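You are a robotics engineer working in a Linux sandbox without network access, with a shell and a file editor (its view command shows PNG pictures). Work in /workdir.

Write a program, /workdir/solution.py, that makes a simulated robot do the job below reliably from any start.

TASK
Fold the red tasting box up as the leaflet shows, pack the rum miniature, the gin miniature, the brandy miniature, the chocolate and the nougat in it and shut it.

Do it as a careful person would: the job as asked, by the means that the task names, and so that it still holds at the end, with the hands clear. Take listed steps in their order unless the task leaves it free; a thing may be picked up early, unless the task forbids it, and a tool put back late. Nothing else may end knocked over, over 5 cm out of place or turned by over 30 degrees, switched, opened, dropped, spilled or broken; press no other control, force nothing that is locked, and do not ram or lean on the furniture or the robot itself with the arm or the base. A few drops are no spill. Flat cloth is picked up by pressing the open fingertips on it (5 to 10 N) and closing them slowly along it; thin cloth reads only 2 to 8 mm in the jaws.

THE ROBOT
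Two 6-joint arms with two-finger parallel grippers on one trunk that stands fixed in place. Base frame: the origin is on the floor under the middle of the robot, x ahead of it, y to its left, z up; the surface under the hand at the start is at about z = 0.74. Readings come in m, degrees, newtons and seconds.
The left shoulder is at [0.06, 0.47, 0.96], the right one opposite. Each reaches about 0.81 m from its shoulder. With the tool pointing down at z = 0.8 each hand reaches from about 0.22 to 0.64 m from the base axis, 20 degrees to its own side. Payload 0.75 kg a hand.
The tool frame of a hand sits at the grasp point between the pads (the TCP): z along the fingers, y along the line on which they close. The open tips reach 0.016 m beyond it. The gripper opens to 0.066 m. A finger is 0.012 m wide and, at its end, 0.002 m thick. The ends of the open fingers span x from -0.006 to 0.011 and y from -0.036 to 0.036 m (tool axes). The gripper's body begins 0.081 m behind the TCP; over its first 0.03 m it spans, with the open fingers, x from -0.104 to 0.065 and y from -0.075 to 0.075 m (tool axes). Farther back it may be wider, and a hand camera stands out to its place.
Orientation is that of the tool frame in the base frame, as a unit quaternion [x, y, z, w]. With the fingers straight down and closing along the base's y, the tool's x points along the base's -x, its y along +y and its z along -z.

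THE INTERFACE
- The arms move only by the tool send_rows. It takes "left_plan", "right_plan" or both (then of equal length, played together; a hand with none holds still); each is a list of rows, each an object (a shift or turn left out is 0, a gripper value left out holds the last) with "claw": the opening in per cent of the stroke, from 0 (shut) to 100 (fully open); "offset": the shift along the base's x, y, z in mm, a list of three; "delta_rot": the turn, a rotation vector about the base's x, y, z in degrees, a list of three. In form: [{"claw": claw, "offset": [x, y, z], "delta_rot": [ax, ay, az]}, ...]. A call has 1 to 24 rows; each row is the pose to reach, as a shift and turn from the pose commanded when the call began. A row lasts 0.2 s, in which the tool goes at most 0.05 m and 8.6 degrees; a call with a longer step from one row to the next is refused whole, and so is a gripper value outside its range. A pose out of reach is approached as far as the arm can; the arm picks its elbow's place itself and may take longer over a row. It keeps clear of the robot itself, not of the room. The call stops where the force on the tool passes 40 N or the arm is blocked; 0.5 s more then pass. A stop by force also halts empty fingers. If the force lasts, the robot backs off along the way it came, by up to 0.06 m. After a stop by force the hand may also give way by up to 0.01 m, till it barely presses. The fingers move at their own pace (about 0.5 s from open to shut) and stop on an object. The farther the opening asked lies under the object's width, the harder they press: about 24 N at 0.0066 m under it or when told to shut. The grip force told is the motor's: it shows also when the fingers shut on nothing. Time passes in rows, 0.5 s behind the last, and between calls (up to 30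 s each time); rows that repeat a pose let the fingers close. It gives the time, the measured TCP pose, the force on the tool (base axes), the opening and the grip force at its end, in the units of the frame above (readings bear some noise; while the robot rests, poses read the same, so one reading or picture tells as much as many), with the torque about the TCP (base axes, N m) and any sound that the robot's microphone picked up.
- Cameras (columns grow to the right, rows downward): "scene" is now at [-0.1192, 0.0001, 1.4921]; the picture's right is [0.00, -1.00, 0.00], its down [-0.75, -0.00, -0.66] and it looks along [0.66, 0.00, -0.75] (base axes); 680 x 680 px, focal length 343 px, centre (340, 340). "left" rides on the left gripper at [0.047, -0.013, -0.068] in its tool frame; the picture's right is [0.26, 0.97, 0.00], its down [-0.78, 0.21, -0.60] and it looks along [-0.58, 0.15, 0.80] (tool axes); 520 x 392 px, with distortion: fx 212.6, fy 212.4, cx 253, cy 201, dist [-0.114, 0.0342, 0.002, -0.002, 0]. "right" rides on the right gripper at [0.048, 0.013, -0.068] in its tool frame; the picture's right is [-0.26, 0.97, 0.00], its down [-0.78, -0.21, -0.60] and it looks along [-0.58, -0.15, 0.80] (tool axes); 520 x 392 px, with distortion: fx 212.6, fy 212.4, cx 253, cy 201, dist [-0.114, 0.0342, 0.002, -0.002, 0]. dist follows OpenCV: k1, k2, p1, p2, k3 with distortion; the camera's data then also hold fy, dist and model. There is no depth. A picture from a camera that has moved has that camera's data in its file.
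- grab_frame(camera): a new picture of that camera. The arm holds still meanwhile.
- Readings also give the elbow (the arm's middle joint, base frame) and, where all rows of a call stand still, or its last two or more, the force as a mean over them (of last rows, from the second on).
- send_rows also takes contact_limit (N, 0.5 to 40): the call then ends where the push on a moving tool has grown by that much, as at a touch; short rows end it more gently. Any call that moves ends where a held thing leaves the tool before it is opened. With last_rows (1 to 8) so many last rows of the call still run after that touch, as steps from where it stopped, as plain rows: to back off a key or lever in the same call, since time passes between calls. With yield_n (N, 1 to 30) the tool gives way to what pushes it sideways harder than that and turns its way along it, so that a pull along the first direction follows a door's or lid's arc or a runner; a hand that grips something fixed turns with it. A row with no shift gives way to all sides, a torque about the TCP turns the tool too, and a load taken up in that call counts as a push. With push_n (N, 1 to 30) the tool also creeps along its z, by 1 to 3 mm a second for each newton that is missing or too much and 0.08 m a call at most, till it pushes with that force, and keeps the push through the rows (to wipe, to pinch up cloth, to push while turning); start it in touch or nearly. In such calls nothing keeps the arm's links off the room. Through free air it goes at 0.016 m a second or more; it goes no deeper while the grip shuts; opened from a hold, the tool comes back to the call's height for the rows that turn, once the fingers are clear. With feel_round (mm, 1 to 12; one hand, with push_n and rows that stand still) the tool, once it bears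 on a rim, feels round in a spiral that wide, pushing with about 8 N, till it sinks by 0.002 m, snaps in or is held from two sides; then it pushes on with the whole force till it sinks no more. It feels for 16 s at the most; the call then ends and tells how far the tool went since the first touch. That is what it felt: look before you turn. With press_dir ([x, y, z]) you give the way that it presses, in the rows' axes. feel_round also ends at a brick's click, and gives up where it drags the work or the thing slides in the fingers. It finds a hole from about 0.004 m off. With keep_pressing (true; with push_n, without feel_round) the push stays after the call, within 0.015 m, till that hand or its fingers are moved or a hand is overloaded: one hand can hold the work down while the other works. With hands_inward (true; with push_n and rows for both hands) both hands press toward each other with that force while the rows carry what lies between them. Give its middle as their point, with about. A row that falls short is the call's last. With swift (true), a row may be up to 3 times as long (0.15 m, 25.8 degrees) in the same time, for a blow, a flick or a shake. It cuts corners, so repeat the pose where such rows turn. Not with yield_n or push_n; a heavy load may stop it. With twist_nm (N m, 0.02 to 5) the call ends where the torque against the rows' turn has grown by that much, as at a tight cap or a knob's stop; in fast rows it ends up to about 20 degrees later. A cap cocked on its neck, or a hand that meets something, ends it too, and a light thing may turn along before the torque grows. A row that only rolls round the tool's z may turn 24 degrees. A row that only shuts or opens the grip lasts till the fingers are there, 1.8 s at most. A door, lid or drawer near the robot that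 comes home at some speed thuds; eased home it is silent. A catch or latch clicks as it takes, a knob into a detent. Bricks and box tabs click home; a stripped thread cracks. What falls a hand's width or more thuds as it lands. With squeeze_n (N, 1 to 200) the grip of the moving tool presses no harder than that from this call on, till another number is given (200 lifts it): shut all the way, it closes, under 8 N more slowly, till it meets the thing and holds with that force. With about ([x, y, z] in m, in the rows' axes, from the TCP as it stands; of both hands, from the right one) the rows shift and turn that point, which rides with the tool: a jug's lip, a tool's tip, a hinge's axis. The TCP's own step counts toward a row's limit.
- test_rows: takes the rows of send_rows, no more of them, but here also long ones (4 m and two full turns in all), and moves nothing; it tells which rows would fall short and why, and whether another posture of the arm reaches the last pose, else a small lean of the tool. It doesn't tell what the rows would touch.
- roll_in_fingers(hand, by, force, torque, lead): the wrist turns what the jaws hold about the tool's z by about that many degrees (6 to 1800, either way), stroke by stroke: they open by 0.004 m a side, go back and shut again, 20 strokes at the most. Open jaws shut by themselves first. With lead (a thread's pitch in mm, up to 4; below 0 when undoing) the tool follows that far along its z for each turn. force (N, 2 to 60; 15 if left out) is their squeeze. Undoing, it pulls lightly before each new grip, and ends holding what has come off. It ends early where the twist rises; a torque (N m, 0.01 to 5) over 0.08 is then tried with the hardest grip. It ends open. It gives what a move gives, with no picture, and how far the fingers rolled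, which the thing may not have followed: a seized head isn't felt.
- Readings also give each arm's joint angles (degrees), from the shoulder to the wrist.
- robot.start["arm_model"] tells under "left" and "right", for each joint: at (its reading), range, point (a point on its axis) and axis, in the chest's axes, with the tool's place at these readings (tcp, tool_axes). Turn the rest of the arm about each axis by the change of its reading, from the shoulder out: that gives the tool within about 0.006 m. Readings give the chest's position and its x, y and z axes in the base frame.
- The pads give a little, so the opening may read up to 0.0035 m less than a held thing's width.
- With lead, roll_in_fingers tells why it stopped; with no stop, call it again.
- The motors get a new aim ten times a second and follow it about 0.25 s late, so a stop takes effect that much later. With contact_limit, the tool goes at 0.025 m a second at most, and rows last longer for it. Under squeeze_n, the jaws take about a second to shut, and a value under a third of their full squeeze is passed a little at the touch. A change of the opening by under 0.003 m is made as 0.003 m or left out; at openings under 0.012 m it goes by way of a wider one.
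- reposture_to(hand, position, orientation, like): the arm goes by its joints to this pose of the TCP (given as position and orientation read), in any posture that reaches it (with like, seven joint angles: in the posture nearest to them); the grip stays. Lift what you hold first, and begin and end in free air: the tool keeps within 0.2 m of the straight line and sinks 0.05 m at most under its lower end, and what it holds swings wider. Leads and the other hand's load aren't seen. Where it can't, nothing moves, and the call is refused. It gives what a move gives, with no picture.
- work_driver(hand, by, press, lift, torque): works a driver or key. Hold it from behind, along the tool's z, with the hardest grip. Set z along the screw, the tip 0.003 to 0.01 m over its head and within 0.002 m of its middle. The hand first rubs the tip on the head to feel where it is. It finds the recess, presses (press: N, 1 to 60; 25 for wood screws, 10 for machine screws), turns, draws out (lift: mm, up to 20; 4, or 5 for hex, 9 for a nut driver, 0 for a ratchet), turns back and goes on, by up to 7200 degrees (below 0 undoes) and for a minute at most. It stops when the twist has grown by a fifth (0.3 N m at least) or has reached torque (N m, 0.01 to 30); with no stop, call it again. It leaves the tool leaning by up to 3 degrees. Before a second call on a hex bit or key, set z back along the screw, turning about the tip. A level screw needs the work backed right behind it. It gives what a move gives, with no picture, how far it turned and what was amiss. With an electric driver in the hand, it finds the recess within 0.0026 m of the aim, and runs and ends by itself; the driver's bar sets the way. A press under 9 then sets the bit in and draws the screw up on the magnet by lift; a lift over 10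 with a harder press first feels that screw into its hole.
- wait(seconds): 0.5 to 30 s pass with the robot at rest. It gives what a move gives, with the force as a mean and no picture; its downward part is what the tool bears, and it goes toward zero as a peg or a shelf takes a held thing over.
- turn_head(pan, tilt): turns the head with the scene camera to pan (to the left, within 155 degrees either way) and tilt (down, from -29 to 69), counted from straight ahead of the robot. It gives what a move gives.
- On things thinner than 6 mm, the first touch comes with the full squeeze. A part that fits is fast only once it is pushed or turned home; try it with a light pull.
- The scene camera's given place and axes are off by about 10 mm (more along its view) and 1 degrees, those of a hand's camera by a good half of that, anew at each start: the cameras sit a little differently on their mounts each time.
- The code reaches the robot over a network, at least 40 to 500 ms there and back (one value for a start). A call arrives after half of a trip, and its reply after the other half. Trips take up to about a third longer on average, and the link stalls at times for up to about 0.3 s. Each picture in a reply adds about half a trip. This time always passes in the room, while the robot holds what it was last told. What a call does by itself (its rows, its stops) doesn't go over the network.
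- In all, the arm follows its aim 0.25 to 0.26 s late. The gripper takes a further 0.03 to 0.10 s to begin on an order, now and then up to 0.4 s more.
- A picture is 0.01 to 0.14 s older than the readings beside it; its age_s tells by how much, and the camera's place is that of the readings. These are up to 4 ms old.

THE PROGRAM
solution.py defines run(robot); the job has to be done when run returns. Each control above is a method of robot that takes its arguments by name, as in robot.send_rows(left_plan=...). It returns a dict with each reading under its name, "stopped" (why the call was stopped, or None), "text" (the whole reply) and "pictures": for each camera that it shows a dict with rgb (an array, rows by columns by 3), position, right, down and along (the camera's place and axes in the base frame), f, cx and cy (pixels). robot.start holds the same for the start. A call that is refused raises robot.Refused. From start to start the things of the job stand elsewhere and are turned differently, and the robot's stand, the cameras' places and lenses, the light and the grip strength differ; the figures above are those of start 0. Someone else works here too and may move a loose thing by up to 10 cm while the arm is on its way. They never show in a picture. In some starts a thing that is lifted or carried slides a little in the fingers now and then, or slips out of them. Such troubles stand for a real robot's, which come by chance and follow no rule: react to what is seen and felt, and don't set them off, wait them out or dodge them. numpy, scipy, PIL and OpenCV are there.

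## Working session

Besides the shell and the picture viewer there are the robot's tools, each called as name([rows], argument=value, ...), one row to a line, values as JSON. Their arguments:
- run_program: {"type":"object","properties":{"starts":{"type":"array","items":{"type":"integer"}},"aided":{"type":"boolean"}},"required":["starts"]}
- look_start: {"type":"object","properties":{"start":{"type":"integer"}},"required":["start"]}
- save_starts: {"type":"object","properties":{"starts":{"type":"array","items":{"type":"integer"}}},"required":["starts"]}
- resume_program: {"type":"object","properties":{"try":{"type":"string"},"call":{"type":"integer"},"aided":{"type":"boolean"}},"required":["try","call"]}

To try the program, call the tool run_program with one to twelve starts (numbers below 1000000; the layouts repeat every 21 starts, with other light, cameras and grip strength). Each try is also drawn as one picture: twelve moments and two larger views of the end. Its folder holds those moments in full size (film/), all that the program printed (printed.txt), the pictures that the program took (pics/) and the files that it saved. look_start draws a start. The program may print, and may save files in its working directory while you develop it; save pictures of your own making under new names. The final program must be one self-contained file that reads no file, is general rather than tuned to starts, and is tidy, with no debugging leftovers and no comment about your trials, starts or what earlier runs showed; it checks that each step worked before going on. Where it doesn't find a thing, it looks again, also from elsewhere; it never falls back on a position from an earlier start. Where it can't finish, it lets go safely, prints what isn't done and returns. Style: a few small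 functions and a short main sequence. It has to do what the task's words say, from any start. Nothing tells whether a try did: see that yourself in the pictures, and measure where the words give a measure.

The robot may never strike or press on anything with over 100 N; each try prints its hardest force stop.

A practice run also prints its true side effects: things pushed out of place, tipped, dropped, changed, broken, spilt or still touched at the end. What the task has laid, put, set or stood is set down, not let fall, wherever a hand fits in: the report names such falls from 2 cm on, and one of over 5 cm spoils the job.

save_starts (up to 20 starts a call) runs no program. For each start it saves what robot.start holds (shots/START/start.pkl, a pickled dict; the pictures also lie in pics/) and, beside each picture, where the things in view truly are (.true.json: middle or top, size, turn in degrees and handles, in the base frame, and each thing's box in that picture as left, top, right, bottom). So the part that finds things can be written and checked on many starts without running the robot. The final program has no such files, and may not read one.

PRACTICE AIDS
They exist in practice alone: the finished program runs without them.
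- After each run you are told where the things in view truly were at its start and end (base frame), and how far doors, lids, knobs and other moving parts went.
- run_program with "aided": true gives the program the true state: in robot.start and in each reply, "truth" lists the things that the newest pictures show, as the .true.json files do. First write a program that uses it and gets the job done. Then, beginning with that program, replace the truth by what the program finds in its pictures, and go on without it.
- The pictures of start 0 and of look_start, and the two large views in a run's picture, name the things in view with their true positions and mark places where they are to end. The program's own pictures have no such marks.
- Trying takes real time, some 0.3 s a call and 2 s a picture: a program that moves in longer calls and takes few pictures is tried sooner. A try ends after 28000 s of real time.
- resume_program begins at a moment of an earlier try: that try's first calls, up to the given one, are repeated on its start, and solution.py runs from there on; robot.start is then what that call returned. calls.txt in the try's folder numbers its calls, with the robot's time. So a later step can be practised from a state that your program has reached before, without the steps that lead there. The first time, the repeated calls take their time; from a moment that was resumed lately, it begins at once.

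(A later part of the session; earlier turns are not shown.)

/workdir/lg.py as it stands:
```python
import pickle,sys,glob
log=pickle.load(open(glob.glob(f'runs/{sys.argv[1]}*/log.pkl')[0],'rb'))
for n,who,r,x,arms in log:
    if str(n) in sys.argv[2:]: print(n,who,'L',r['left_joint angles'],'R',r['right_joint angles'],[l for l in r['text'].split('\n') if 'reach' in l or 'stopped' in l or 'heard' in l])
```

```bash
cd /workdir && cat src/d_fold.py
```

```text
# ------------------------------------------------------------------------------------------------ folding
Crease = namedtuple("Crease", "at out facing width")
GRIP_REACH = 20


def near(a, b, mm, degrees):
    """Whether two places (x, y, yaw, ...) are about the same."""
    return np.hypot(a[0] - b[0], a[1] - b[1]) < mm and abs(wrapped(a[2] - b[2])) < degrees


def clear_view(rig, but=None, height=110):
    for arm in rig.arms:
        if arm is not but:
            arm.step_aside(height)


def drag_path(rig, arm, goal):
    """The roomiest path of a shut hand that presses on the box and drags it to a goal."""
    poses = [lying(*state) for state in np.linspace(rig.box[:3], goal, 9)]

    def path(across, along):
        points = [origin + axes @ [across, along, BOARD] for origin, axes in poses]
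        force = 6 * (points[-1] - points[0]) / (np.linalg.norm(points[-1] - points[0]) + 3) - 15 * UP
        return [tip_aim(point, frame(-UP, x=arm.side * Y), force=force)._replace(on_box=False) for point in points]

    alongs = (215,) if arm is rig.left else (-35, -150) if rig.angle("inner") < 5 else (-35,)
    return max((path(across, along) for along in alongs for across in (0, -35, 35, -70, 70)),
               key=lambda aims: min(arm.room(*aims), 15))


def bring(rig, x, y, mm=12, degrees=4):
    """Slides the box under the fingertips to a place, square to the robot."""
    for _ in range(7):
        if near(rig.box, (x, y, 0), mm, degrees):
            return
        before, mm = rig.box[:3].copy(), min(mm, 14)
        paths = {arm: drag_path(rig, arm, before + 1.08 * ([x, y, 0] - before)) for arm in rig.arms}
        rooms = {arm: arm.room(*path) for arm, path in paths.items()}
        paths = {arm: path for arm, path in paths.items() if rooms[arm] >= min(0, max(rooms.values()))}
        for arm in rig.arms:
            arm.travel(shifted(paths[arm][0], 65 * UP)) if arm in paths else arm.step_aside()
        rig.follow()
        if near(rig.box, before, 8, 4):
            try:
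                rig.move({arm: [shifted(path[0], 4 * UP), shifted(path[0], 3 * UP), *path] for arm, path in paths.items()})
            except Halted:
                pass
            rig.move({arm: [shifted(arm.here(), 3 * UP), shifted(arm.here(), 65 * UP)] for arm in paths}, step=15)
            rig.follow()
    raise Failed("the box won't slide to its place")


def straddle(crease, inset, tilt, opening, rise=0.0, press=0.0, shove=0.0, twist=0.0):
    """The hand across a crease: one fingertip on the board inset from it, the hand's body tilted inward."""
    axes = frame(leaning(crease.out, tilt), x=crease.facing)
    return tip_aim(crease.at - inset * crease.out + UP * (BOARD / 2 + rise + 2.4 * sind(tilt)), axes, opening,
                   -np.sign(axes[:, 1] @ crease.out), -press * UP - shove * crease.out, twist * np.cross(crease.out, UP))


def pinch(crease, angle, press, twist=0.0):
    """The shut hand over the edge of a panel that stands at angle, pressing its crease down."""
    along = crease.out * cosd(angle) + UP * sind(angle)
    return tip_aim(crease.at + GRIP_REACH * along, frame(-along, x=crease.facing), force=-press * UP,
                   twist=np.cross(twist * crease.out + GRIP_REACH * press * along, UP))


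def crease_of(arm, name, along):
    """The crease of a panel that lies flat, at a point along it, with the hand turned the easier way round."""
    _, at, out, outline = PANELS["rim" if name == "inner" else name]
    run, width = np.abs(np.cross(out, UP)), 53 if name == "inner" else ((outline - at) @ out).max()
    return max((Crease(at + along * run + BOARD / 2 * UP, out, s * run, width) for s in (1, -1)),
               key=lambda crease: arm.room(*[straddle(crease, 0, tilt, OPEN) for tilt in (0, 25, 48)]))


def prise(rig, arm, crease, angle):
    """Pins the board beside a crease with one fingertip and levers the panel's edge up with the other."""
    opening, tilt = 9 + crease.width * cosd(angle), -3 if angle < 6 else 0
    wide = min(OPEN, opening + 10 * (angle > 6))
    arm.go(straddle(crease, 5, 0, wide, 25))
    arm.settle(straddle(crease, 5, tilt / 2, wide, 4))
    down = straddle(crease, 5, tilt, opening, press=20, shove=2)
    down = down._replace(load=down.load * [1, 1, 1, 0.6, 0.6, 0.6])
    arm.work(down, down, *opened(down, 0), squeeze_n=13)
    for tilt in (14, 28, 42):
        arm.work(*opened(straddle(crease, 0, tilt, arm.width, press=21, shove=5, twist=250), 0, 1), swing=2.5)
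        if arm.grip < 4 or arm.width < 8:
            return
    rig.wait(3)


def overbend(rig, arm, crease, angle, seconds):
    """Takes a raised panel by its faces and holds it bent far over, so that it springs back to nearly upright."""
    reach = crease.width * cosd(angle)
    opening, inset = min(OPEN, 16 + abs(reach)), 6 + max(0, -reach) - 12 * max(0, cosd(angle))
    arm.go(straddle(crease, inset, 0, opening, 55))
    arm.settle(straddle(crease, inset, 0, opening, GRIP_REACH * sind(angle) - 1.5), 1.2)
    arm.work(*opened(arm.aim, 0), squeeze_n=200)
    arm.work(pinch(crease, 90, 4, 100), *[pinch(crease, a, 7, 200) for a in (105, 120, 137)], swing=4)
    rig.wait(seconds)
    arm.work(pinch(crease, 115, 4), pinch(crease, 92, 2))


def fold_up(rig, arm, name, along, station, enough, seconds=0):
    """Raises a flat panel, with the box at a station, till it stays at least at the angle enough."""
    for _ in range(10):
        bring(rig, *station, 5)
        clear_view(rig, arm)
        crease = crease_of(arm, name, along)
        hover = straddle(crease, 5, 0, 50, 58)
        if np.linalg.norm(rig.in_room(hover).place - arm.aim.place) > 30:
            arm.travel(hover)
            rig.follow(arm)
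        if not near(rig.box, (*station[:2], 0), station[2] + 5, 7):
            continue
        bending = rig.angle(name) > 27
        try:
            overbend(rig, arm, crease, rig.angle(name), seconds) if bending else prise(rig, arm, crease, rig.angle(name))
        except Halted:
            pass
        arm.let_go(40 if bending else OPEN, 45)
        arm.travel(hover)
        rig.expect({name: 80 if bending else 22}, 25)
        rig.follow(arm)
        if rig.angle(name) > enough:
            return
    raise Failed(f"the {name} won't stay up")


def hold_down(arm, point, axes, opening, newtons):
    press = tip_aim(np.array(point, float), axes, opening, force=-newtons * UP)
    arm.travel(shifted(press, 80 * UP))
    arm.go(shifted(press, 4 * UP))
    arm.work(press)


def fold_sides(rig):
    fold_up(rig, rig.right, "near side", -20, (430, -118, 15), 72, 15)
    fold_up(rig, rig.right, "far side", -30, (335, -100, 25), 72, 15)


def on_ear(side, end, flip, angle, opening, rise=0.0, off=0.0):
    """The hand over the top edge of an ear that has swung in by angle."""
    along = np.array([-side * sind(angle), end * cosd(angle), 0])
    return tip_aim([side * (101.5 + off), end * 73.5, 32 + rise] + 35 * along, frame(-UP, x=flip * along), opening)


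def fold_ear(rig, arm, side, end):
    """Takes an ear by its faces and swings it in, well past square; false if it wasn't in the fingers throughout."""
    flip = max((1, -1), key=lambda f: arm.room(*[on_ear(side, end, f, a, 0) for a in range(0, 151, 15)]))
    arm.travel(on_ear(side, end, flip, 0, 34, 45, 5))
    rig.follow(arm)
    arm.settle(on_ear(side, end, flip, 0, 34, 24, 5), 2)
    arm.work(on_ear(side, end, flip, 0, 34, 0, 5), *opened(on_ear(side, end, flip, 0, 0, 0, 4), 0), squeeze_n=20)
    held = arm.width > 1
    if held:
        arm.work(*[on_ear(side, end, flip, a, 0) for a in range(10, 151, 20)], swing=7)
        rig.wait(5)
        held = arm.width > 1
        arm.work(*[on_ear(side, end, flip, a, 0) for a in (130, 110, 90)], swing=7)
    arm.let_go(30, 55)
    return held


def fold_ears(rig):
    bring(rig, 364, 4)
    for arm, holder, end, word, along in ((rig.right, rig.left, -1, "front", 200), (rig.left, rig.right, 1, "back", -150)):
        arm.step_aside()
        hold_down(holder, (10, along, BOARD), frame(-UP, x=holder.side * Y), OPEN, 12)
        for side, tag in ((1, "far"), (-1, "near")):
            if not any(fold_ear(rig, arm, side, end) for _ in range(3)):
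                raise Failed(f"the {tag} {word} ear won't fold")
            rig.expect({f"{tag} {word} ear": 86}, 5)
        holder.let_go()
    clear_view(rig)
    rig.follow()


def at_front(x, u, z, lean, opening, finger, force=(0, 0)):
    """A fingertip u inside the front crease and z over it; finger 1 is the one toward the lid."""
    return tip_aim(np.array([x, u - 76.5, z + BOARD / 2]), frame(leaning(Y, lean), x=-X), opening, finger, (0, *force))


def fork(upper, lower, force):
    """The two fingertips at two points (u, z) about the front wall."""
    gap = np.subtract(upper, lower)
    return at_front(60, *upper, np.degrees(np.arctan2(gap[1], gap[0])), np.hypot(*gap), 1, force)


def raise_front(rig, arm):
    """Hooks a finger under the inner wall's raised edge and sweeps the front wall upright."""
    arm.travel(at_front(0, -125, 60, 48, 60, -1))
    arm.go(at_front(0, -120, 9, 48, 60, -1))
    arm.settle(at_front(0, -112, 3, 48, 60, -1), 1.2)
    arm.work(*[at_front(0, u, z, lean, 60, -1, force) for u, z, lean, force in (
        (-70, 4, 48, (2, 0)), (-58, 22, 52, (3, 4)), (-40, 40, 55, (5, 4)), (-18, 48, 55, (5, 1)), (-5, 50, 55, (5, 0)))], step=10)
    rig.wait(3)
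    arm.work(at_front(0, -50, 62, 55, 60, -1), at_front(0, -105, 80, 55, 60, -1), at_front(30, -115, 60, 55, 0, -1), step=20)


def roll_over(rig, arm, holder):
    """Holds the front wall upright with one finger and rolls the inner wall over it with the other."""
    arm.go(at_front(60, -100, 24, 55, 0, -1), at_front(60, -60, 22, 55, 0, -1), step=20)
    arm.work(at_front(60, -28, 28, 60, 0, -1, (3, 2)), at_front(60, -12, 36, 65, 0, -1, (6, 0)),
             at_front(60, -12, 36, 65, 42, -1, (6, 0)), fork((20, 72), (-6, 36), (5, -3)), step=6)
    for upper, lower, force in (((33, 58), (-7, 34), (3, -9)), ((24, 52), (-11, 32), (-5, -10)), ((22, 38), (-9, 28), (-3, -10))):
        arm.work(fork(upper, lower, force), step=6)
    holder.let_go(0, 100)
    holder.go(shifted(holder.aim, 100 * Y))
    arm.work(fork((20, 23), (-5, 20), (0, -10)), step=4)
    arm.work(fork((13, 13), (-4, 13), (0, -6)), step=4)


def on_ridge(x, u, newtons):
    return tip_aim(np.array([x, u - 76.5, 54]), frame(leaning(X - 0.2 * Y, 11), x=Y), force=newtons * (0.06 * Y - UP))


def latch(rig, arm, presser):
    """Presses on the rolled wall's ridge while the fingers stroke the inner wall down, till its tabs click."""
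    clicks, pinching = rig.clicks, arm.aim._replace(opening=0)
    presser.travel(shifted(on_ridge(-72, 4, 0), [-20, 50, 35]))
    presser.settle(shifted(on_ridge(-72, 4, 0), 20 * UP), 2)
    arm.work(*[pinching] * 8, squeeze_n=9)
    presser.settle(shifted(on_ridge(-72, 4, 0), 7 * UP))
    for newtons in (26, 30, 33):
        arm.work(*[pinching] * 6, squeeze_n=3)
        presser.work(*[on_ridge(-72, 4, f) for f in (5, 10, 14, 18, 21, 24, newtons - 1, newtons, newtons, newtons)])
        rig.wait(4)
        arm.work(shifted(pinching, -6 * UP)._replace(load=np.r_[-12 * UP, 0, 0, 0]), step=2, squeeze_n=7)
        if rig.clicks > clicks:
            break
        arm.work(pinching._replace(opening=14), pinching._replace(opening=14))
    arm.work(*opened(pinching, 30), squeeze_n=200)
    presser.work(shifted(on_ridge(-72, 4, 0), 10 * UP), shifted(on_ridge(-72, 4, 0), [-20, 50, 35]))
    return rig.clicks > clicks


def fold_front(rig):
    arm, holder, station = rig.right, rig.left, (368, 15)
    fold_up(rig, arm, "inner", 0, (360, 4, 18), 12)
    bring(rig, *station)
    for _ in range(3):
        try:
            arm.travel(at_front(0, -135, 70, 48, 60, -1))
            hold_down(holder, (0, 15, BOARD), frame(leaning(-Y, 30), x=-Y), 40, 14)
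            rig.follow(slack=40)
            if rig.angle("front") < 20:
                raise_front(rig, arm)
            roll_over(rig, arm, holder)
            latched = latch(rig, arm, holder)
        except Halted:
            latched = False
            holder.let_go()
        arm.let_go()
        clear_view(rig, height=150)
        rig.expect({name: 88 for name in BOX_STATE if name.endswith(("side", "ear"))}, 3)
        rig.expect({"front": 90, "rim": 82, "inner": 98} if latched else {"front": 60, "rim": 35, "inner": 65}, 2 if latched else 6)
        rig.follow()
        if latched:
            hold_down(arm, (0, -68, 51), frame(-UP, x=-Y), 0, 18)
            arm.let_go(0)
            return rig.expect({"rim": 89, "inner": 90}, 1)
    raise Failed("the inner wall's tabs won't click into their slots")


def crease_wings_and_flap(rig):
    for name, along, station in (("far wing", 10, (360, 15, 30)), ("flap", 0, (365, 10, 35)), ("near wing", 10, (442, 15, 16))):
        fold_up(rig, rig.left, name, along, station, 70, 8)


def lid_point(back, lid, r, off=0.0, x=0.0):
    """A point r from the lid's crease and off outside its middle plane, the lid's direction and its outward normal."""
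    wall, along, outward = (Y * cosd(a) + UP * sind(a) for a in (back, back + lid, back + lid - 90))
    return [x, 76.5, BOARD / 2] + 47.5 * wall + r * along + off * outward, along, outward


def on_wing(flip, back, opening, rise=0.0, pull=0.0, lid=0.0):
    """The fingers on the near wing's faces, which pivots in them as the back wall rises."""
    point, along, outward = lid_point(back, lid, 105, 0, -97.3)
    up, slant = -outward * sind(81) - X * cosd(81), 90 - 0.67 * back - lid
    behind = cosd(slant) * along + sind(slant) * up
    return tip_aim(point + 25 * up + rise * behind, frame(-behind, y=flip * np.cross(along, up)), opening, force=pull * along)


def raise_back(rig):
    """Lifts the lid by its near wing, keeping it taut so that the back wall's crease takes the whole bend."""
    arm, holder = rig.left, rig.right
    bring(rig, 385, 15)
    for _ in range(3):
        start = rig.angle("back")
        flip = max((1, -1), key=lambda f: arm.room(*[on_wing(f, a, 0) for a in (0, 45, 90)]))
        arm.travel(on_wing(flip, start, 30, 50), 110 + 2 * start)
        hold_down(holder, (20, 10, BOARD), frame(leaning(Y, 20), x=Y), 40, 12)
        rig.follow(arm, 40)
        try:
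            arm.settle(on_wing(flip, start, 30), 2)
            arm.work(*opened(arm.aim, 0, 5), squeeze_n=16)
            arm.work(*[on_wing(flip, a, 0, pull=3) for a in np.linspace(start, 90, 10)], on_wing(flip, 90, 0, pull=3, lid=3), step=15)
            rig.wait(5)
            arm.work(*[on_wing(flip, a, 0) for a in (80, 70, 60, 50)], step=15)
        except Halted:
            pass
        arm.work(*opened(arm.aim, 25), arm.reachable(shifted(arm.aim._replace(opening=25), -50 * arm.aim.axes[:, 2])), step=15, squeeze_n=200)
        arm.step_aside(230)
        holder.let_go(40)
        holder.step_aside()
        rig.expect({"back": 42}, 25)
        rig.expect({"lid": 1}, 2)
        rig.follow()
        if rig.angle("back") > 30:
            return
    raise Failed("the back wall won't stay up")
```

```bash
cd /workdir && cat src/e_pack.py && cat src/dev.py && cat mk tr
```

```text
# ------------------------------------------------------------------------------------------------ packing
# A spot is (x, y, yaw, z) of an item's underside. The bottles lie side by side and the sweets on the outer two.
IN_BOX = {"rum miniature": (54, 0, 90, BOARD), "gin miniature": (-54, 0, 90, BOARD), "brandy miniature": (0, 0, 90, BOARD),
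          "chocolate": (50, -4, 90, BOARD + 20), "nougat": (-50, -4, 90, BOARD + 20)}


def spot_in_box(rig, name):
    origin, axes = lying(*rig.box[:3])
    x, y, yaw, z = IN_BOX[name]
    return np.r_[(origin + axes @ [x, y, 0])[:2], rig.box[2] + yaw, z]


def axis_points(spot):
    return spot[:2] + np.outer([-30, 0, 30], [cosd(spot[2]), sind(spot[2])])


def survey(rig, names):
    """Looks for items with the scene camera, and for those it doesn't show with the hands' cameras."""
    clear_view(rig, height=230)
    missing = list(names)
    for arm, x in ((None, 0), (None, 0), (rig.left, 330), (rig.right, 330), (rig.left, 450), (rig.right, 450)):
        if arm:
            arm.travel(Aim(np.array([x, 280 * arm.side, 280]), frame(leaning(-X, 30), x=-X), OPEN, on_box=False), 230)
        pic, _ = rig.look(arm)
        for name in missing[:]:
            spot, score = search_item(pic, arm.table if arm else rig.table, ITEMS[name])
            if score > 0.33:
                rig.spots[name] = spot
                missing.remove(name)
        clear_view(rig, height=230)
        if not missing:
            return
    raise Failed(f"the {missing[0]} isn't to be seen")


def sight(rig, arm, name, spot, slack):
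    """Where a hand's camera shows an item that should be near a spot under its fingers."""
    pic, _ = rig.look(arm)
    jaws = arm.here()[:2], arm.width
    for slack, yaws, cell in ((slack, np.arange(-slack, slack + 1, 4), 2), (5, np.arange(-4, 5), 1)):
        spot, score = match_item(pic, arm.table, ITEMS[name], spot, slack, yaws, cell, jaws)
    if score < 0.35:
        raise Failed(f"the {name} isn't where it was")
    return spot


def plan_carry(arm, item, spot, goals, rolls):
    """The grasp (in the item's frame) and the goal that leave the arm room enough with the least lean."""
    def option(goal, flip, pitch, roll):
        grasp = tip_aim(np.array([-10 * (item.solids is BOTTLE), 0, 6 + 22 * abs(sind(roll))]),
                        turn(roll * X) @ frame(leaning(X, pitch), x=flip * X), item.width + 22)
        room = min(arm.room(*[placed(shifted(grasp, rise * UP), lying(*s)) for rise in (0, 55)]) for s in (spot, goal))
        return min(room, 15) + 0.01 * room - 0.3 * abs(pitch) - 0.5 * abs(roll), grasp, goal

    return max((option(goal, flip, pitch, roll) for goal in goals for flip in (1, -1) for pitch in (0, -12, 12, -24, 24)
                for roll in rolls), key=lambda o: o[0])[1:]


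def take(rig, arm, name, goals, rolls):
    """Grips an item after a look from just above it; gives the grasp and the goal that go together."""
    item = ITEMS[name]
    for _ in range(3):
        planned = rig.spots[name]
        grasp, goal = plan_carry(arm, item, planned, goals, rolls)
        arm.travel(placed(shifted(grasp, 55 * UP), lying(*planned)), 110 + 3 * rig.angle("back") * (arm is rig.left))
        rig.spots[name] = sight(rig, arm, name, planned, 32)
        if near(rig.spots[name], planned, 12, 12):
            break
    down = placed(grasp, lying(*rig.spots[name]))
    arm.settle(shifted(down, 24 * UP), 2)
    arm.settle(down)
    arm.work(*opened(down, 0, 6), squeeze_n=200 if item.solids is BOTTLE else 6)
    check_held(arm, name)
    return grasp._replace(opening=0), goal


def check_held(arm, name):
    if abs(arm.width - ITEMS[name].width + 1) > 6:
        raise Failed(f"the {name} isn't in the fingers")


def carry(rig, name, goals, rolls, clearance, hover):
    """Carries an item to one of some spots, its underside at clearance on the way, and sets it down there."""
    arm = rig.left if rig.spots[name][1] > 0 else rig.right
    clear_view(rig, arm, 230)
    try:
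        grasp, goal = take(rig, arm, name, goals, rolls)
        arm.go(shifted(arm.aim, 25 * UP), step=12)
        check_held(arm, name)
        over = goal + [0, 0, 0, hover - goal[3]]
        height = grasp.place[2] + (clearance[arm is rig.left])
        arm.travel(placed(grasp, lying(*over)), height, step=20)
        check_held(arm, name)
        slid = (sight(rig, arm, name, over, 20)[:2] - over[:2]) + (arm.aim.place - arm.here().place)[:2]
        down = shifted(placed(grasp, lying(*goal)), [*-slid, 0])
        arm.settle(shifted(down, (hover - goal[3]) * UP))
        arm.work(down, shifted(down, -1.5 * UP), step=8)
        arm.work(*opened(arm.aim, ITEMS[name].width + 7))
        arm.work(shifted(arm.aim, 55 * UP), step=10, squeeze_n=200)
        arm.work(*opened(arm.aim, 60, 2))
        rig.spots[name] = sight(rig, arm, name, goal, 24)
    except Failed:
        set_down(arm)
        survey(rig, [name])


def set_down(arm):
    """Lowers what a hand still holds till it bears on something, and lets go."""
    if arm.grip > 3 and arm.width > 20 and arm.aim.opening < 10:
        try:
            arm.work(shifted(arm.here(), (18 - arm.here().place[2]) * UP), step=5, contact_limit=5)
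        except Halted:
            pass
    arm.let_go()


def out_of_the_way(spot):
    return abs(spot[1]) > 412 and 305 < spot[0] < 585


def parking_spots(rig, name):
    """A free place beside the work, on the item's side, either way round."""
    spot = rig.spots[name]
    others = np.vstack([axis_points(s) for other, s in rig.spots.items() if other != name])
    board = np.vstack([RIMS[k][0] @ axes.T + origin for k, (origin, axes) in panel_poses(rig.box).items()])[:, :2]

    def merit(place):
        gaps = [np.linalg.norm(axis_points(place)[:, None] - points, axis=2).min() for points in (others, board)]
        return min(gaps[0] - 72, gaps[1] - 45, 0) - 0.02 * place[0] - 0.1 * abs(place[1])

    place = max((np.array([x, y * np.sign(spot[1]), 90, 0]) for x in range(325, 576, 10) for y in (425, 445)), key=merit)
    return [place, place + [0, 0, 180, 0]]


def clear_table(rig):
    """Puts the items that lie where the box is to be folded to the sides of the table."""
    survey(rig, ITEMS)
    for _ in range(12):
        loose = [name for name, spot in rig.spots.items() if not out_of_the_way(spot)]
        if not loose:
            clear_view(rig)
            return rig.follow()
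        name = max(loose, key=lambda name: abs(rig.spots[name][1]))
        carry(rig, name, parking_spots(rig, name), (0, -14, 14), (28, 28), 20)
    raise Failed("the items can't be moved out of the way")


def pack(rig):
    survey(rig, ITEMS)
    for name in IN_BOX:
        turns = (0,) if ITEMS[name].solids is BOTTLE else (0, 180)
        for tries in range(5):
            goals = [spot_in_box(rig, name) + [0, 0, angle, 0] for angle in turns]
            if any(near(rig.spots[name], goal, 14, 15) for goal in goals):
                break
            if tries == 4:
                raise Failed(f"the {name} won't go into the box")
            carry(rig, name, goals, (0,), (64, 192 * sind(rig.angle("back")) + 48), 60)
    clear_view(rig, height=230)
    rig.follow()


# ------------------------------------------------------------------------------------------------ shutting
def on_lid(back, lid, lean, r, opening=OPEN, roll=30, off=1.5, push=3, inward=0):
    """One fingertip on the lid's outside; the other hangs beside the lid's near edge, over the wing there."""
    point, _, outward = lid_point(back, lid, r, off, -52)
    across, ahead = X * cosd(roll) + outward * sind(roll), leaning(-Y, lean)
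    return tip_aim(point, frame(ahead - X * (ahead @ across) / across[0], y=across), opening, 1, inward * X - push * outward)


def on_far_wing(lid, x, push=0.0):
    return tip_aim(lid_point(90, lid, 105, -27, x)[0], frame(leaning(Y, 50), x=Y), force=-push * X)


def on_corner(lid, flap, r=20, gap=0.0, down=0.0, inward=0.0, tilt=None, opening=None):
    """One fingertip on the lid and the other on the flap, r from the crease between them."""
    edge, along, outward = lid_point(90, lid, 144.3, 0, 30)
    hang, ahead = along * cosd(flap) - outward * sind(flap), outward * cosd(flap) + along * sind(flap)
    top, low = edge - 22 * along + (1.5 + gap) * outward, edge + r * hang + (1.5 + gap) * ahead
    across = unit(top - low) if tilt is None else Y * cosd(tilt) + UP * sind(tilt)
    return tip_aim(top, frame(np.cross(across, X), x=-X), opening or np.linalg.norm(top - low), 1, inward * Y - down * outward)


def behind_back(gap=0.0, push=0.0):
    return tip_aim(np.array([30, 83 + gap, 36]), frame(leaning(-Y, 25), x=-Y), 50, force=-push * Y)


def swing_lid_over(rig):
    """The right hand holds the box by the middle bottle while the left pushes the lid up and over."""
    back = rig.angle("back")
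    hold_down(rig.right, (0, -25, BOARD + 20), frame(leaning(Y, 40), x=Y), 0, 10)
    lean = min(72, 110 - back)
    behind = on_lid(back, 0, lean, 150, roll=0, off=45, push=0)
    rig.left.travel(shifted(behind, [0, 30, 70]), 230)
    rig.left.go(behind)
    rig.left.settle(on_lid(back, 0, lean, 92, roll=0, off=12, push=0), 2)
    rig.left.work(*[on_lid(*pose, roll=0) for pose in ((back + 6, 0, lean, 94), (max(60, back + 9), 3, 64, 100), (75, 6, 52, 107),
                                                       (88, 10, 38, 113), (90, 22, 22, 116))], on_lid(90, 24, 10, 115), step=12)
    here = rig.right.here()
    rig.right.work(shifted(here, 4 * UP), shifted(here, [0, -40, 50]), shifted(here, [0, -120, 60]))
    rig.left.work(on_lid(90, 32, 10, 112), step=12)
    rig.expect({"back": 90, "lid": 33, "near wing": 88}, 3)
    rig.follow(slack=40)


def tuck_wings(rig):
    """Both wings are pressed inward together while the lid sinks till they are between the walls."""
    left, right = rig.left, rig.right
    beside = on_far_wing(32, 122)
    right.travel(shifted(beside, -80 * beside.axes[:, 2]))
    right.settle(beside, 2)
    for lid in (32, 40, 48, 56):
        rig.move({left: [on_lid(90, lid, 10, 112, 48, inward=2)] * (4 if lid == 32 else 1), right: [on_far_wing(lid, 99, 2.5)]}, step=6)
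    beside = on_far_wing(56, 122)
    rig.move({left: [on_lid(90, 56, 10, 112)] * 3, right: [beside, shifted(beside, -80 * beside.axes[:, 2])]})
    rig.expect({"back": 90, "lid": 56, "near wing": 90, "far wing": 87}, 3)
    rig.follow(slack=40)


def tuck_flap(rig):
    """The right hand takes the lid over, bends the flap in behind the front wall and presses the lid home."""
    left, right = rig.left, rig.right
    ready = on_corner(56, 81, gap=6)
    right.travel(shifted(ready, -60 * ready.axes[:, 2]))
    right.settle(ready, 2)
    right.work(on_corner(58, 78, down=2), step=4)
    left.work(shifted(left.here(), [0, 30, 40]))
    left.travel(shifted(behind_back(30), 80 * UP))
    left.go(behind_back(20))
    rig.follow(slack=40)
    left.settle(behind_back(4), 2)
    left.work(behind_back())
    right.work(on_corner(64, 81, down=2), step=6)
    rig.move({right: [on_corner(66, 112, down=2, inward=4)] * 4, left: [behind_back(push=4)]}, step=4)
    right.work(*[on_corner(lid, flap, 18, down=3, inward=4) for lid, flap in ((71, 110), (76, 106), (79, 102))], step=4)
    rig.move({right: [on_corner(80, 95, down=4, tilt=15, opening=35), on_corner(80, 95, down=4, tilt=0, opening=45)],
              left: [behind_back()]}, step=4)
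    right.work(*[on_corner(lid, 90, down=f, tilt=0, opening=45) for lid, f in ((85, 5), (90, 6), (90, 11))], step=4)
    rig.wait(3)
    left.work(behind_back(30), shifted(behind_back(120), 100 * UP))
    right.let_go(45)


def shut(rig):
    swing_lid_over(rig)
    tuck_wings(rig)
    tuck_flap(rig)
    clear_view(rig, height=150)
    rig.expect({"lid": 90}, 25)
    rig.expect({"flap": 88}, 3)
    rig.follow()
    if rig.angle("lid") < 84:
        raise Failed("the lid won't stay shut")


# ------------------------------------------------------------------------------------------------ the job
STEPS = (("look the blank over", calibrate), ("make room", clear_table), ("fold the sides up", fold_sides),
         ("fold the ears in", fold_ears), ("roll the front wall over", fold_front),
         ("crease the wings and the flap", crease_wings_and_flap), ("raise the back wall", raise_back),
         ("pack the box", pack), ("shut the box", shut))


def run(robot):
    rig, todo = None, list(STEPS)
    try:
        rig = Rig(robot)
        while todo:
            todo[0][1](rig)
            todo.pop(0)
        print("The box is folded, packed and shut.")
    except (Failed, robot.Refused) as trouble:
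        print(f"Stopped: {trouble}. Not done: {', '.join(job for job, _ in todo)}.")
        for arm in rig.arms if rig else ():
            try:
                set_down(arm)
                arm.step_aside(230)
            except (Failed, robot.Refused):
                pass


# ================= DEV ONLY
import pickle, sys, glob, os, time, traceback
np.set_printoptions(precision=1, suppress=True, linewidth=220)
TN = {"left side":"near side","right side":"far side","left front ear":"near front ear","right front ear":"far front ear","left back ear":"near back ear","right back ear":"far back ear","front wall":"front","wall top":"rim","inner wall":"inner","back wall":"back","lid":"lid","lid flap":"flap","left lid wing":"near wing","right lid wing":"far wing"}
SHORT = {n: "".join(w[0] for w in n.split()) if " " in n else n[:2] for n in BOX_STATE[3:]}
class D: T = [0, 0]; n = 0; truth = {}; fresh = set(); log = []; shots = 0; f = None; resume = None; stop_after = None; rig = None; t0 = time.time()
def note(*a):
    if D.f is None: D.f = open("trace.txt", "w")
    print(*a, file=D.f, flush=True)
def absorb(rig, reply):
    if "truth" not in reply: return
    D.fresh = set()
    for t in reply["truth"]:
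        n = t["name"].replace("red tasting ", "").replace("box ", ""); n = TN.get(n, n)
        if rig.flip < 0 and n in SHORT: n = n.replace("near", "N").replace("far", "near").replace("N", "far")
        D.truth[n] = t; D.fresh.add(n)
def true_spot(rig, n):
    t = D.truth.get(n)
    if not t: return np.full(4, np.nan)
    yaw = t["yaw"] + (90 if "mini" in n else 0)
    if rig.flip < 0: yaw = 180 - yaw if n == "box" else -yaw
    return np.array([t["centre"][0]*1000, t["centre"][1]*1000*rig.flip, wrapped(yaw), t["centre"][2]*1000 - 740])
def true_angles():
    return " ".join(f"{SHORT[n]}{t['now']:.0f}" for n in SHORT if n in D.fresh for t in [D.truth[n]] if abs(t["now"]) > 0.5)
def callers():
    f, out = sys._getframe(2), []
    while f:
        n = f.f_code.co_name
        if n not in ("move", "_call", "<genexpr>", "<listcomp>", "run", "_run", "look", "_look", "_follow", "<module>", "<lambda>", "_sight", "go_on") and f.f_globals is globals(): out.append(n)
        f = f.f_back
    return "<".join(out[:3])
_call0 = Rig.call
def _call(self, control, **k):
    t = time.time(); reply = _call0(self, control, **k); D.T[control == 'grab_frame'] += time.time() - t; D.n += 1; absorb(self, reply)
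    if control == "grab_frame": return reply
    o, R = lying(*self.box[:3]); s = ""
    for arm in self.arms:
        if arm.name + "_plan" in k or (control == "wait" and np.any(arm.aim.load)):
            h = arm.here(); F = np.array(reply[arm.name + "_wrist_force"]) * [1, self.flip, 1]
            s += f" {'LR'[arm is self.right]}{np.round((h.place + h.axes @ TIP - o) @ R).astype(int)} e{np.round((h.place - arm.aim.place) @ R).astype(int)} F{np.round(F @ R).astype(int)} w{arm.width:.1f} g{arm.grip:.0f}"
    odd = [l[:130] for l in reply["text"].split("\n") if "out of reach" in l or "heard" in l or "stopped in" in l]
    b = true_spot(self, "box")
    note(D.n, callers(), re.sub(r"\[ +", "[", re.sub(" +", " ", s)), "|", true_angles(), f"| {b[0]:.0f} {b[1]:.0f} {b[2]:.0f}", D.truth.get("box", {}).get("tilt") or "", *(["!!"] + odd if odd else []))
    D.log.append((D.n, callers(), {k_: v for k_, v in reply.items() if k_ != "pictures"}, self.x.copy(), {a.name: (tuple(a.aim), a.sent) for a in self.arms}))
    return reply
Rig.call = _call
_fit0 = Rig.fit
def _fit(self, pic, eye, reaches, arm=None):
    _fit0(self, pic, eye, reaches, arm)
    e = eye(self.x); pts, tan = box_edges(self.box, e); u = project(pic, pts); al = project(pic, pts + 0.1*tan) - u
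    nrm = al[:, ::-1] * [-1, 1] / np.linalg.norm(al, axis=1)[:, None]; vis = visible_edges(pic, self.box, e, u, nrm)
    off = np.where(vis, find_edges(redness(pic.rgb, 7 if arm else 3), u, nrm, 4, 18), np.nan); ok = np.abs(off) < 1
    im = np.ascontiguousarray(np.uint8(pic.rgb[:, :, ::-1]))
    if not arm:
        c = np.clip(np.nanmean(u, 0).astype(int), 135, 540); im = cv2.resize(im[c[1]-98:c[1]+98, c[0]-130:c[0]+130], None, fx=2, fy=2, interpolation=cv2.INTER_CUBIC); u = (u - c + [130.5, 98.5])*2 - 0.5
    for a, o, v in zip(u, ok, vis):
        if v and np.isfinite(a[0]) and abs(a).max() < 2000: cv2.circle(im, tuple((a*16).astype(int).tolist()), 10, (0,255,0) if o else (255,128,0), -1, cv2.LINE_AA, 4)
    cv2.imwrite(f"{D.n:04d}_{'LR'[arm is self.right] if arm else 's'}.jpg", im if not arm else im[::-1, ::-1])
    b = true_spot(self, "box")
    errs = " ".join(f"{SHORT[n]}{self.angle(n):.0f}" + (f"/{D.truth[n]['now']:.0f}" if n in D.fresh else "") for n in SHORT if abs(self.angle(n)) > 1 or n in D.fresh and abs(D.truth[n]["now"]) > 1)
    note(D.n, "FIT", "LR"[arm is self.right] if arm else "s", f"{ok.sum()}/{np.isfinite(off).sum()}", "box", self.box[:3], "err", self.box[:3] - b[:3], errs, self.x[arm.part] if arm else self.x[-6:])
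Rig.fit = _fit
_sight0 = sight
def sight(rig, arm, name, spot, slack):
    try: s = _sight0(rig, arm, name, spot, slack)
    except Failed: note(D.n, "SIGHT none", name, spot, "true", true_spot(rig, name)); raise
    note(D.n, "SIGHT", name, s, "moved", s[:3] - spot[:3], "err", (s - true_spot(rig, name))[:3], f"score {D.score:.2f} tilt", D.truth.get(name, {}).get("tilt"))
    return s
_mi = match_item
def match_item(*a):
    r = _mi(*a); D.score = r[1]; return r
_survey0 = survey
def survey(rig, names):
    _survey0(rig, names)
    note(D.n, "SURVEY", *[f"{n[:4]} {rig.spots[n][:3]} err {(rig.spots[n] - true_spot(rig, n))[:2]}" for n in names])
_Fi = Failed.__init__
def _fi(self, *a):
    _Fi(self, *a)
    if "too short" not in str(a) or "room" not in callers(): note(D.n, "FAILED", callers(), *a)
Failed.__init__ = _fi
def checkpoint(rig, k):
    arms = [{n: tuple(v) if n == "aim" else v for n, v in a.__dict__.items() if n != "rig"} for a in rig.arms]
    pickle.dump(({n: v for n, v in rig.__dict__.items() if n not in ("robot", "arms", "left", "right")}, arms, D.n, D.truth), open(f"ck{k}.pkl", "wb"))
def restore(robot, path):
    d, arms, D.n, D.truth = pickle.load(open(path, "rb")); rig = Rig.__new__(Rig); rig.__dict__.update(d); rig.robot = robot; rig.arms = []
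    for a in arms:
        arm = Arm.__new__(Arm); arm.__dict__.update(a); arm.rig = rig; arm.aim = Aim(*arm.aim); rig.arms.append(arm)
    rig.left, rig.right = rig.arms[::rig.flip]
    return rig
def _run(robot):
    k0, marks = 0, []
    if D.resume:
        here = np.array(robot.start["left_position"] + robot.start["right_position"]); k0 = D.resume[1]
        def gap(p):
            d, arms = pickle.load(open(p, "rb"))[:2]
            return np.abs(np.concatenate([(a["told"][0]*[1, d["flip"], 1] + [0, 0, 740])/1000 for a in arms]) - here).sum()
        rig = restore(robot, min([p for r in D.resume[0] for p in glob.glob(f"/workdir/runs/{r:03d}_*/ck{k0}.pkl")], key=gap))
    else: rig = Rig(robot)
    absorb(rig, robot.start)
    try:
        for k, (job, step) in list(enumerate(STEPS))[k0:]:
            checkpoint(rig, k); note("=====", k, job, "call", D.n, "flip", rig.flip); marks.append(f"{k}@{D.n}")
            if D.stop_after is not None and k > D.stop_after: break
            step(rig)
        else: print("DONE")
    except (Failed, robot.Refused) as e: print("FAILED", job, D.n, str(e)[:110]); note("ENDED", e)
    except Exception: print(traceback.format_exc()[-600:])
    print(*marks, true_angles(), f"real {time.time() - D.t0:.0f}s (moves {D.T[0]:.0f} pics {D.T[1]:.0f})")
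    pickle.dump(D.log, open("log.pkl", "wb"))
run = _run
#!/bin/sh
# ./mk [python lines appended] builds the dev version; ./mk final builds the clean one
cd /workdir
cat src/a_base.py src/b_see.py src/c_rig.py src/d_fold.py src/e_pack.py > solution.py
if [ "$1" != final ]; then cat src/dev.py >> solution.py; for l in "$@"; do echo "$l" >> solution.py; done; fi
python3 -m py_compile solution.py
#!/bin/sh
# ./tr RUN_startS [from to] compact trace; FIT lines only with FIT=1
f=$(ls -d runs/$1* | head -1)/trace.txt
awk -v a=${2:-0} -v b=${3:-99999} -v fit=${FIT:-0} '(($1+0>=a && $1+0<=b) || /^ENDED/) && (fit || $2!="FIT")' $f | sed -E 's/ \[[ 0-9.e-]*\]$//; s/<(fold_sides|fold_front|crease_wings_and_flap|clear_table|pack|shut|fold_up|fold_ears)//g; s/(go|work)<//; s/ +/ /g; s/\[ /[/g; s/ \]/]/g' | cut -c1-${W:-200}
```

```bash
cd /workdir && ./tr 068_start8 330 356; python3 lg.py 068_start8 336 337 338 339 340 341 342 343 344 345 346 347 348 349 350 351 352
```

```text
330 roll_over R[60 -65 44] e[0 -2 -3] F[-6 -8 11] w45.2 g1 | fr94 ri42 in45 ns81 nbe87 fs82 ffe126 fbe88 | 371 3 0 
331 roll_over R[61 -68 45] e[1 2 1] F[3 5 11] w41.9 g5 | fr90 ri44 in49 ns82 nbe87 fs82 ffe106 fbe88 | 371 3 0 
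332 roll_over R[60 -63 47] e[0 7 13] F[-10 -7 22] w33.0 g2 | fr92 ri45 in50 ns85 nbe87 fs84 ffe110 fbe88 | 371 3 0 
333 let_go<roll_over L[4 11 11] e[1 -2 2] F[1 -3 -2] w0.0 g22 | fr92 ri47 in50 ns86 nbe87 fs85 ffe110 fbe88 | 371 3 0 
334 let_go<roll_over L[3 13 109] e[1 0 0] F[0 1 -3] w0.0 g22 | fr92 ri48 in50 ns86 nbe87 fs85 ffe110 fbe88 | 371 3 0 
335 roll_over L[4 112 108] e[2 -1 -1] F[3 -3 -2] w0.0 g21 | fr92 ri49 in50 nbe87 fs86 ffe110 fbe88 | 371 3 0 
336 roll_over R[63 -59 48] e[3 10 25] F[-11 -11 29] w28.1 g6 | fr91 ri50 in51 nbe87 fs86 ffe110 fbe88 | 375 7 0 
337 roll_over R[62 -68 19] e[2 4 5] F[0 -1 8] w15.8 g5 | fr89 ri58 in110 nfe90 nbe87 fs87 ffe90 fbe87 | 375 5 0 
338 travel<latch L[-70 19 97] e[28 45 8] F[-3 5 1] w0.0 g22 | fr90 ri56 in114 ns88 nfe90 nbe87 fs88 ffe90 fbe87 | 374 3 -1 
339 travel<latch L[-72 15 98] e[26 40 9] F[-4 5 0] w0.0 g22 | fr90 ri56 in114 ns88 nfe90 nbe87 fs88 ffe90 fbe87 | 374 3 -1 !! left hand out of reach, approached as far as the arm can: row 2 (row 2: th
340 settle<latch L[-71 14 98] e[6 89 24] F[-3 5 0] w0.0 g22 | fr90 ri56 in114 ns88 nfe90 nbe87 fs88 ffe90 fbe87 | 374 3 -1 !! left hand out of reach, approached as far as the arm can: row 1 (row 1: th
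341 settle<latch L[-71 14 98] e[6 89 24] F[-2 5 0] w0.0 g22 | fr90 ri56 in114 ns88 nfe90 nbe87 fs88 ffe90 fbe87 | 374 3 -1 !! left hand out of reach, approached as far as the arm can: row 1 (row 1: th
342 settle<latch L[-71 14 98] e[6 89 24] F[-3 6 0] w0.0 g22 | fr90 ri56 in115 ns88 nfe90 nbe87 fs88 ffe90 fbe87 | 374 3 -1 !! left hand out of reach, approached as far as the arm can: row 1 (row 1: th
343 settle<latch L[-72 14 98] e[6 89 24] F[-3 5 1] w0.0 g22 | fr90 ri56 in115 ns88 nfe90 nbe87 fs88 ffe90 fbe87 | 374 3 -1 !! left hand out of reach, approached as far as the arm can: row 1 (row 1: th
344 settle<latch L[-72 14 98] e[6 89 24] F[-3 4 0] w0.0 g22 | fr90 ri56 in115 ns88 nfe90 nbe87 fs88 ffe90 fbe87 | 374 3 -1 !! left hand out of reach, approached as far as the arm can: row 1 (row 1: th
345 latch R[59 -72 11] e[-1 0 -3] F[1 0 2] w8.6 g11 | fr90 ri59 in120 ns88 nfe90 nbe87 fs88 ffe90 fbe87 | 374 5 0 
346 settle<latch L[-72 13 98] e[6 88 37] F[-2 4 0] w0.0 g22 | fr90 ri59 in120 ns88 nfe90 nbe87 fs88 ffe90 fbe87 | 374 5 0 !! left hand out of reach, approached as far as the arm can: row 1 (row 1: the
347 settle<latch L[-72 13 98] e[6 88 37] F[-1 2 0] w0.0 g22 | fr90 ri60 in120 ns88 nfe90 nbe87 fs88 ffe90 fbe87 | 374 5 0 !! left hand out of reach, approached as far as the arm can: row 1 (row 1: the
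348 settle<latch L[-72 13 98] e[6 88 37] F[-1 3 1] w0.0 g22 | fr90 ri60 in120 ns88 nfe90 nbe87 fs88 ffe90 fbe87 | 374 5 0 !! left hand out of reach, approached as far as the arm can: row 1 (row 1: the
349 settle<latch L[-72 13 98] e[6 88 37] F[-1 3 0] w0.0 g22 | fr90 ri60 in120 ns88 nfe90 nbe87 fs88 ffe90 fbe87 | 374 5 0 !! left hand out of reach, approached as far as the arm can: row 1 (row 1: the
350 settle<latch L[-72 13 98] e[6 88 37] F[-1 3 1] w0.0 g22 | fr90 ri60 in120 ns88 nfe90 nbe87 fs88 ffe90 fbe87 | 374 5 0 !! left hand out of reach, approached as far as the arm can: row 1 (row 1: the
351 latch R[59 -72 11] e[-1 0 -3] F[0 0 5] w8.6 g11 | fr90 ri60 in120 ns88 nfe90 nbe87 fs88 ffe90 fbe87 | 374 5 0 
352 latch L[-72 13 98] e[6 88 44] F[-1 2 1] w0.0 g22 | fr90 ri60 in120 ns88 nfe90 nbe87 fs88 ffe90 fbe87 | 374 5 0 !! left hand out of reach, approached as far as the arm can: row 1 (row 1: the arm wo
353 wait<latch L[-72 13 98] e[6 88 44] F[-1 1 0] w0.0 g22 R[59 -72 11] e[-1 0 -3] F[1 0 4] w8.6 g12 | fr90 ri60 in120 ns88 nfe90 nbe87 fs88 ffe90 fbe87 | 374 5 0 
354 latch R[59 -72 11] e[-1 0 3] F[0 0 5] w8.6 g11 | fr90 ri60 in120 ns88 nfe90 nbe87 fs88 ffe90 fbe87 | 374 5 0 !! right hand out of reach, approached as far as the arm can: row 1 (row 1: the arm wou
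355 latch R[58 -70 11] e[-2 2 -3] F[0 0 0] w14.2 g2 | fr90 ri55 in117 ns88 nfe90 nbe87 fs88 ffe90 fbe87 | 373 4 -1 
356 latch R[58 -70 12] e[-2 2 -3] F[0 0 0] w14.5 g2 | fr90 ri55 in117 ns88 nfe90 nbe87 fs88 ffe90 fbe87 | 373 4 -1 
ENDED the left arm is too short
336 work<roll_over<fold_front L [38.8, 21.2, 0.0, 107.4, 37.3, 38.5, 99.5] R [45.8, 46.8, 0.0, 67.4, 4.5, 58.9, 40.3] []
337 work<roll_over<fold_front L [38.8, 21.2, 0.0, 107.5, 37.3, 38.5, 99.5] R [47.5, 53.0, 0.0, 60.7, -2.1, 65.8, 44.8] []
338 go<travel<latch L [61.6, 33.6, 0.0, 81.4, 0.3, 58.1, 17.0] R [47.6, 53.7, 0.0, 60.8, -2.4, 65.8, 45.2] []
339 go<travel<latch L [62.5, 34.2, 0.0, 80.1, -0.9, 58.7, 13.4] R [47.6, 53.7, 0.0, 60.8, -2.4, 65.8, 45.2] ['left hand out of reach, approached as far as the arm can: row 2 (row 2: the arm would meet the other arm; short by 0.007 m and 6.0 degrees)']
340 go<settle<latch L [62.5, 34.3, 0.0, 80.0, -0.9, 58.7, 13.4] R [47.6, 53.7, 0.0, 60.8, -2.4, 65.8, 45.2] ['left hand out of reach, approached as far as the arm can: row 1 (row 1: the arm would meet the other arm; short by 0.01 m and 7.0 degrees)']
341 go<settle<latch L [62.5, 34.3, 0.0, 80.0, -0.9, 58.7, 13.4] R [47.6, 53.7, 0.0, 60.8, -2.4, 65.7, 45.2] ['left hand out of reach, approached as far as the arm can: row 1 (row 1: the arm would meet the other arm; short by 0.016 m and 7.0 degrees)']
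342 go<settle<latch L [62.5, 34.3, 0.0, 80.0, -0.9, 58.7, 13.4] R [47.6, 53.7, 0.0, 60.8, -2.4, 65.7, 45.2] ['left hand out of reach, approached as far as the arm can: row 1 (row 1: the arm would meet the other arm; short by 0.016 m and 7.0 degrees)']
343 go<settle<latch L [62.5, 34.3, 0.0, 79.9, -1.0, 58.7, 13.4] R [47.6, 53.7, 0.0, 60.9, -2.4, 65.7, 45.2] ['left hand out of reach, approached as far as the arm can: row 1 (row 1: the arm would meet the other arm; short by 0.016 m and 7.0 degrees)']
344 go<settle<latch L [62.5, 34.3, 0.0, 79.9, -1.0, 58.7, 13.4] R [47.6, 53.7, 0.0, 60.9, -2.4, 65.7, 45.2] ['left hand out of reach, approached as far as the arm can: row 1 (row 1: the arm would meet the other arm; short by 0.018 m and 7.0 degrees)']
345 work<latch<fold_front L [62.5, 34.3, 0.0, 79.8, -1.0, 58.7, 13.4] R [47.6, 53.8, 0.0, 60.9, -2.4, 65.9, 45.2] []
346 go<settle<latch L [62.5, 34.3, 0.0, 79.8, -1.0, 58.8, 13.4] R [47.6, 53.8, 0.0, 60.9, -2.4, 65.9, 45.2] ['left hand out of reach, approached as far as the arm can: row 1 (row 1: the arm would meet the other arm; short by 0.016 m and 7.0 degrees)']
347 go<settle<latch L [62.5, 34.4, 0.0, 79.8, -1.0, 58.8, 13.4] R [47.6, 53.8, 0.0, 60.9, -2.4, 65.9, 45.2] ['left hand out of reach, approached as far as the arm can: row 1 (row 1: the arm would meet the other arm; short by 0.016 m and 7.0 degrees)']
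348 go<settle<latch L [62.6, 34.4, 0.0, 79.8, -1.0, 58.8, 13.4] R [47.6, 53.8, 0.0, 60.9, -2.4, 65.9, 45.2] ['left hand out of reach, approached as far as the arm can: row 1 (row 1: the arm would meet the other arm; short by 0.015 m and 7.0 degrees)']
349 go<settle<latch L [62.6, 34.4, 0.0, 79.8, -1.0, 58.8, 13.4] R [47.6, 53.8, 0.0, 60.9, -2.4, 65.9, 45.2] ['left hand out of reach, approached as far as the arm can: row 1 (row 1: the arm would meet the other arm; short by 0.016 m and 7.0 degrees)']
350 go<settle<latch L [62.6, 34.4, 0.0, 79.7, -1.0, 58.8, 13.4] R [47.6, 53.8, 0.0, 60.9, -2.4, 65.9, 45.2] ['left hand out of reach, approached as far as the arm can: row 1 (row 1: the arm would meet the other arm; short by 0.016 m and 7.0 degrees)']
351 work<latch<fold_front L [62.6, 34.4, 0.0, 79.7, -1.0, 58.8, 13.4] R [47.6, 53.8, 0.0, 60.9, -2.4, 65.9, 45.2] []
352 work<latch<fold_front L [62.6, 34.4, 0.0, 79.7, -1.0, 58.8, 13.3] R [47.6, 53.8, 0.0, 60.9, -2.4, 65.9, 45.2] ['left hand out of reach, approached as far as the arm can: row 1 (row 1: the arm would meet the other arm; short by 0.017 m and 7.0 degrees)']
```

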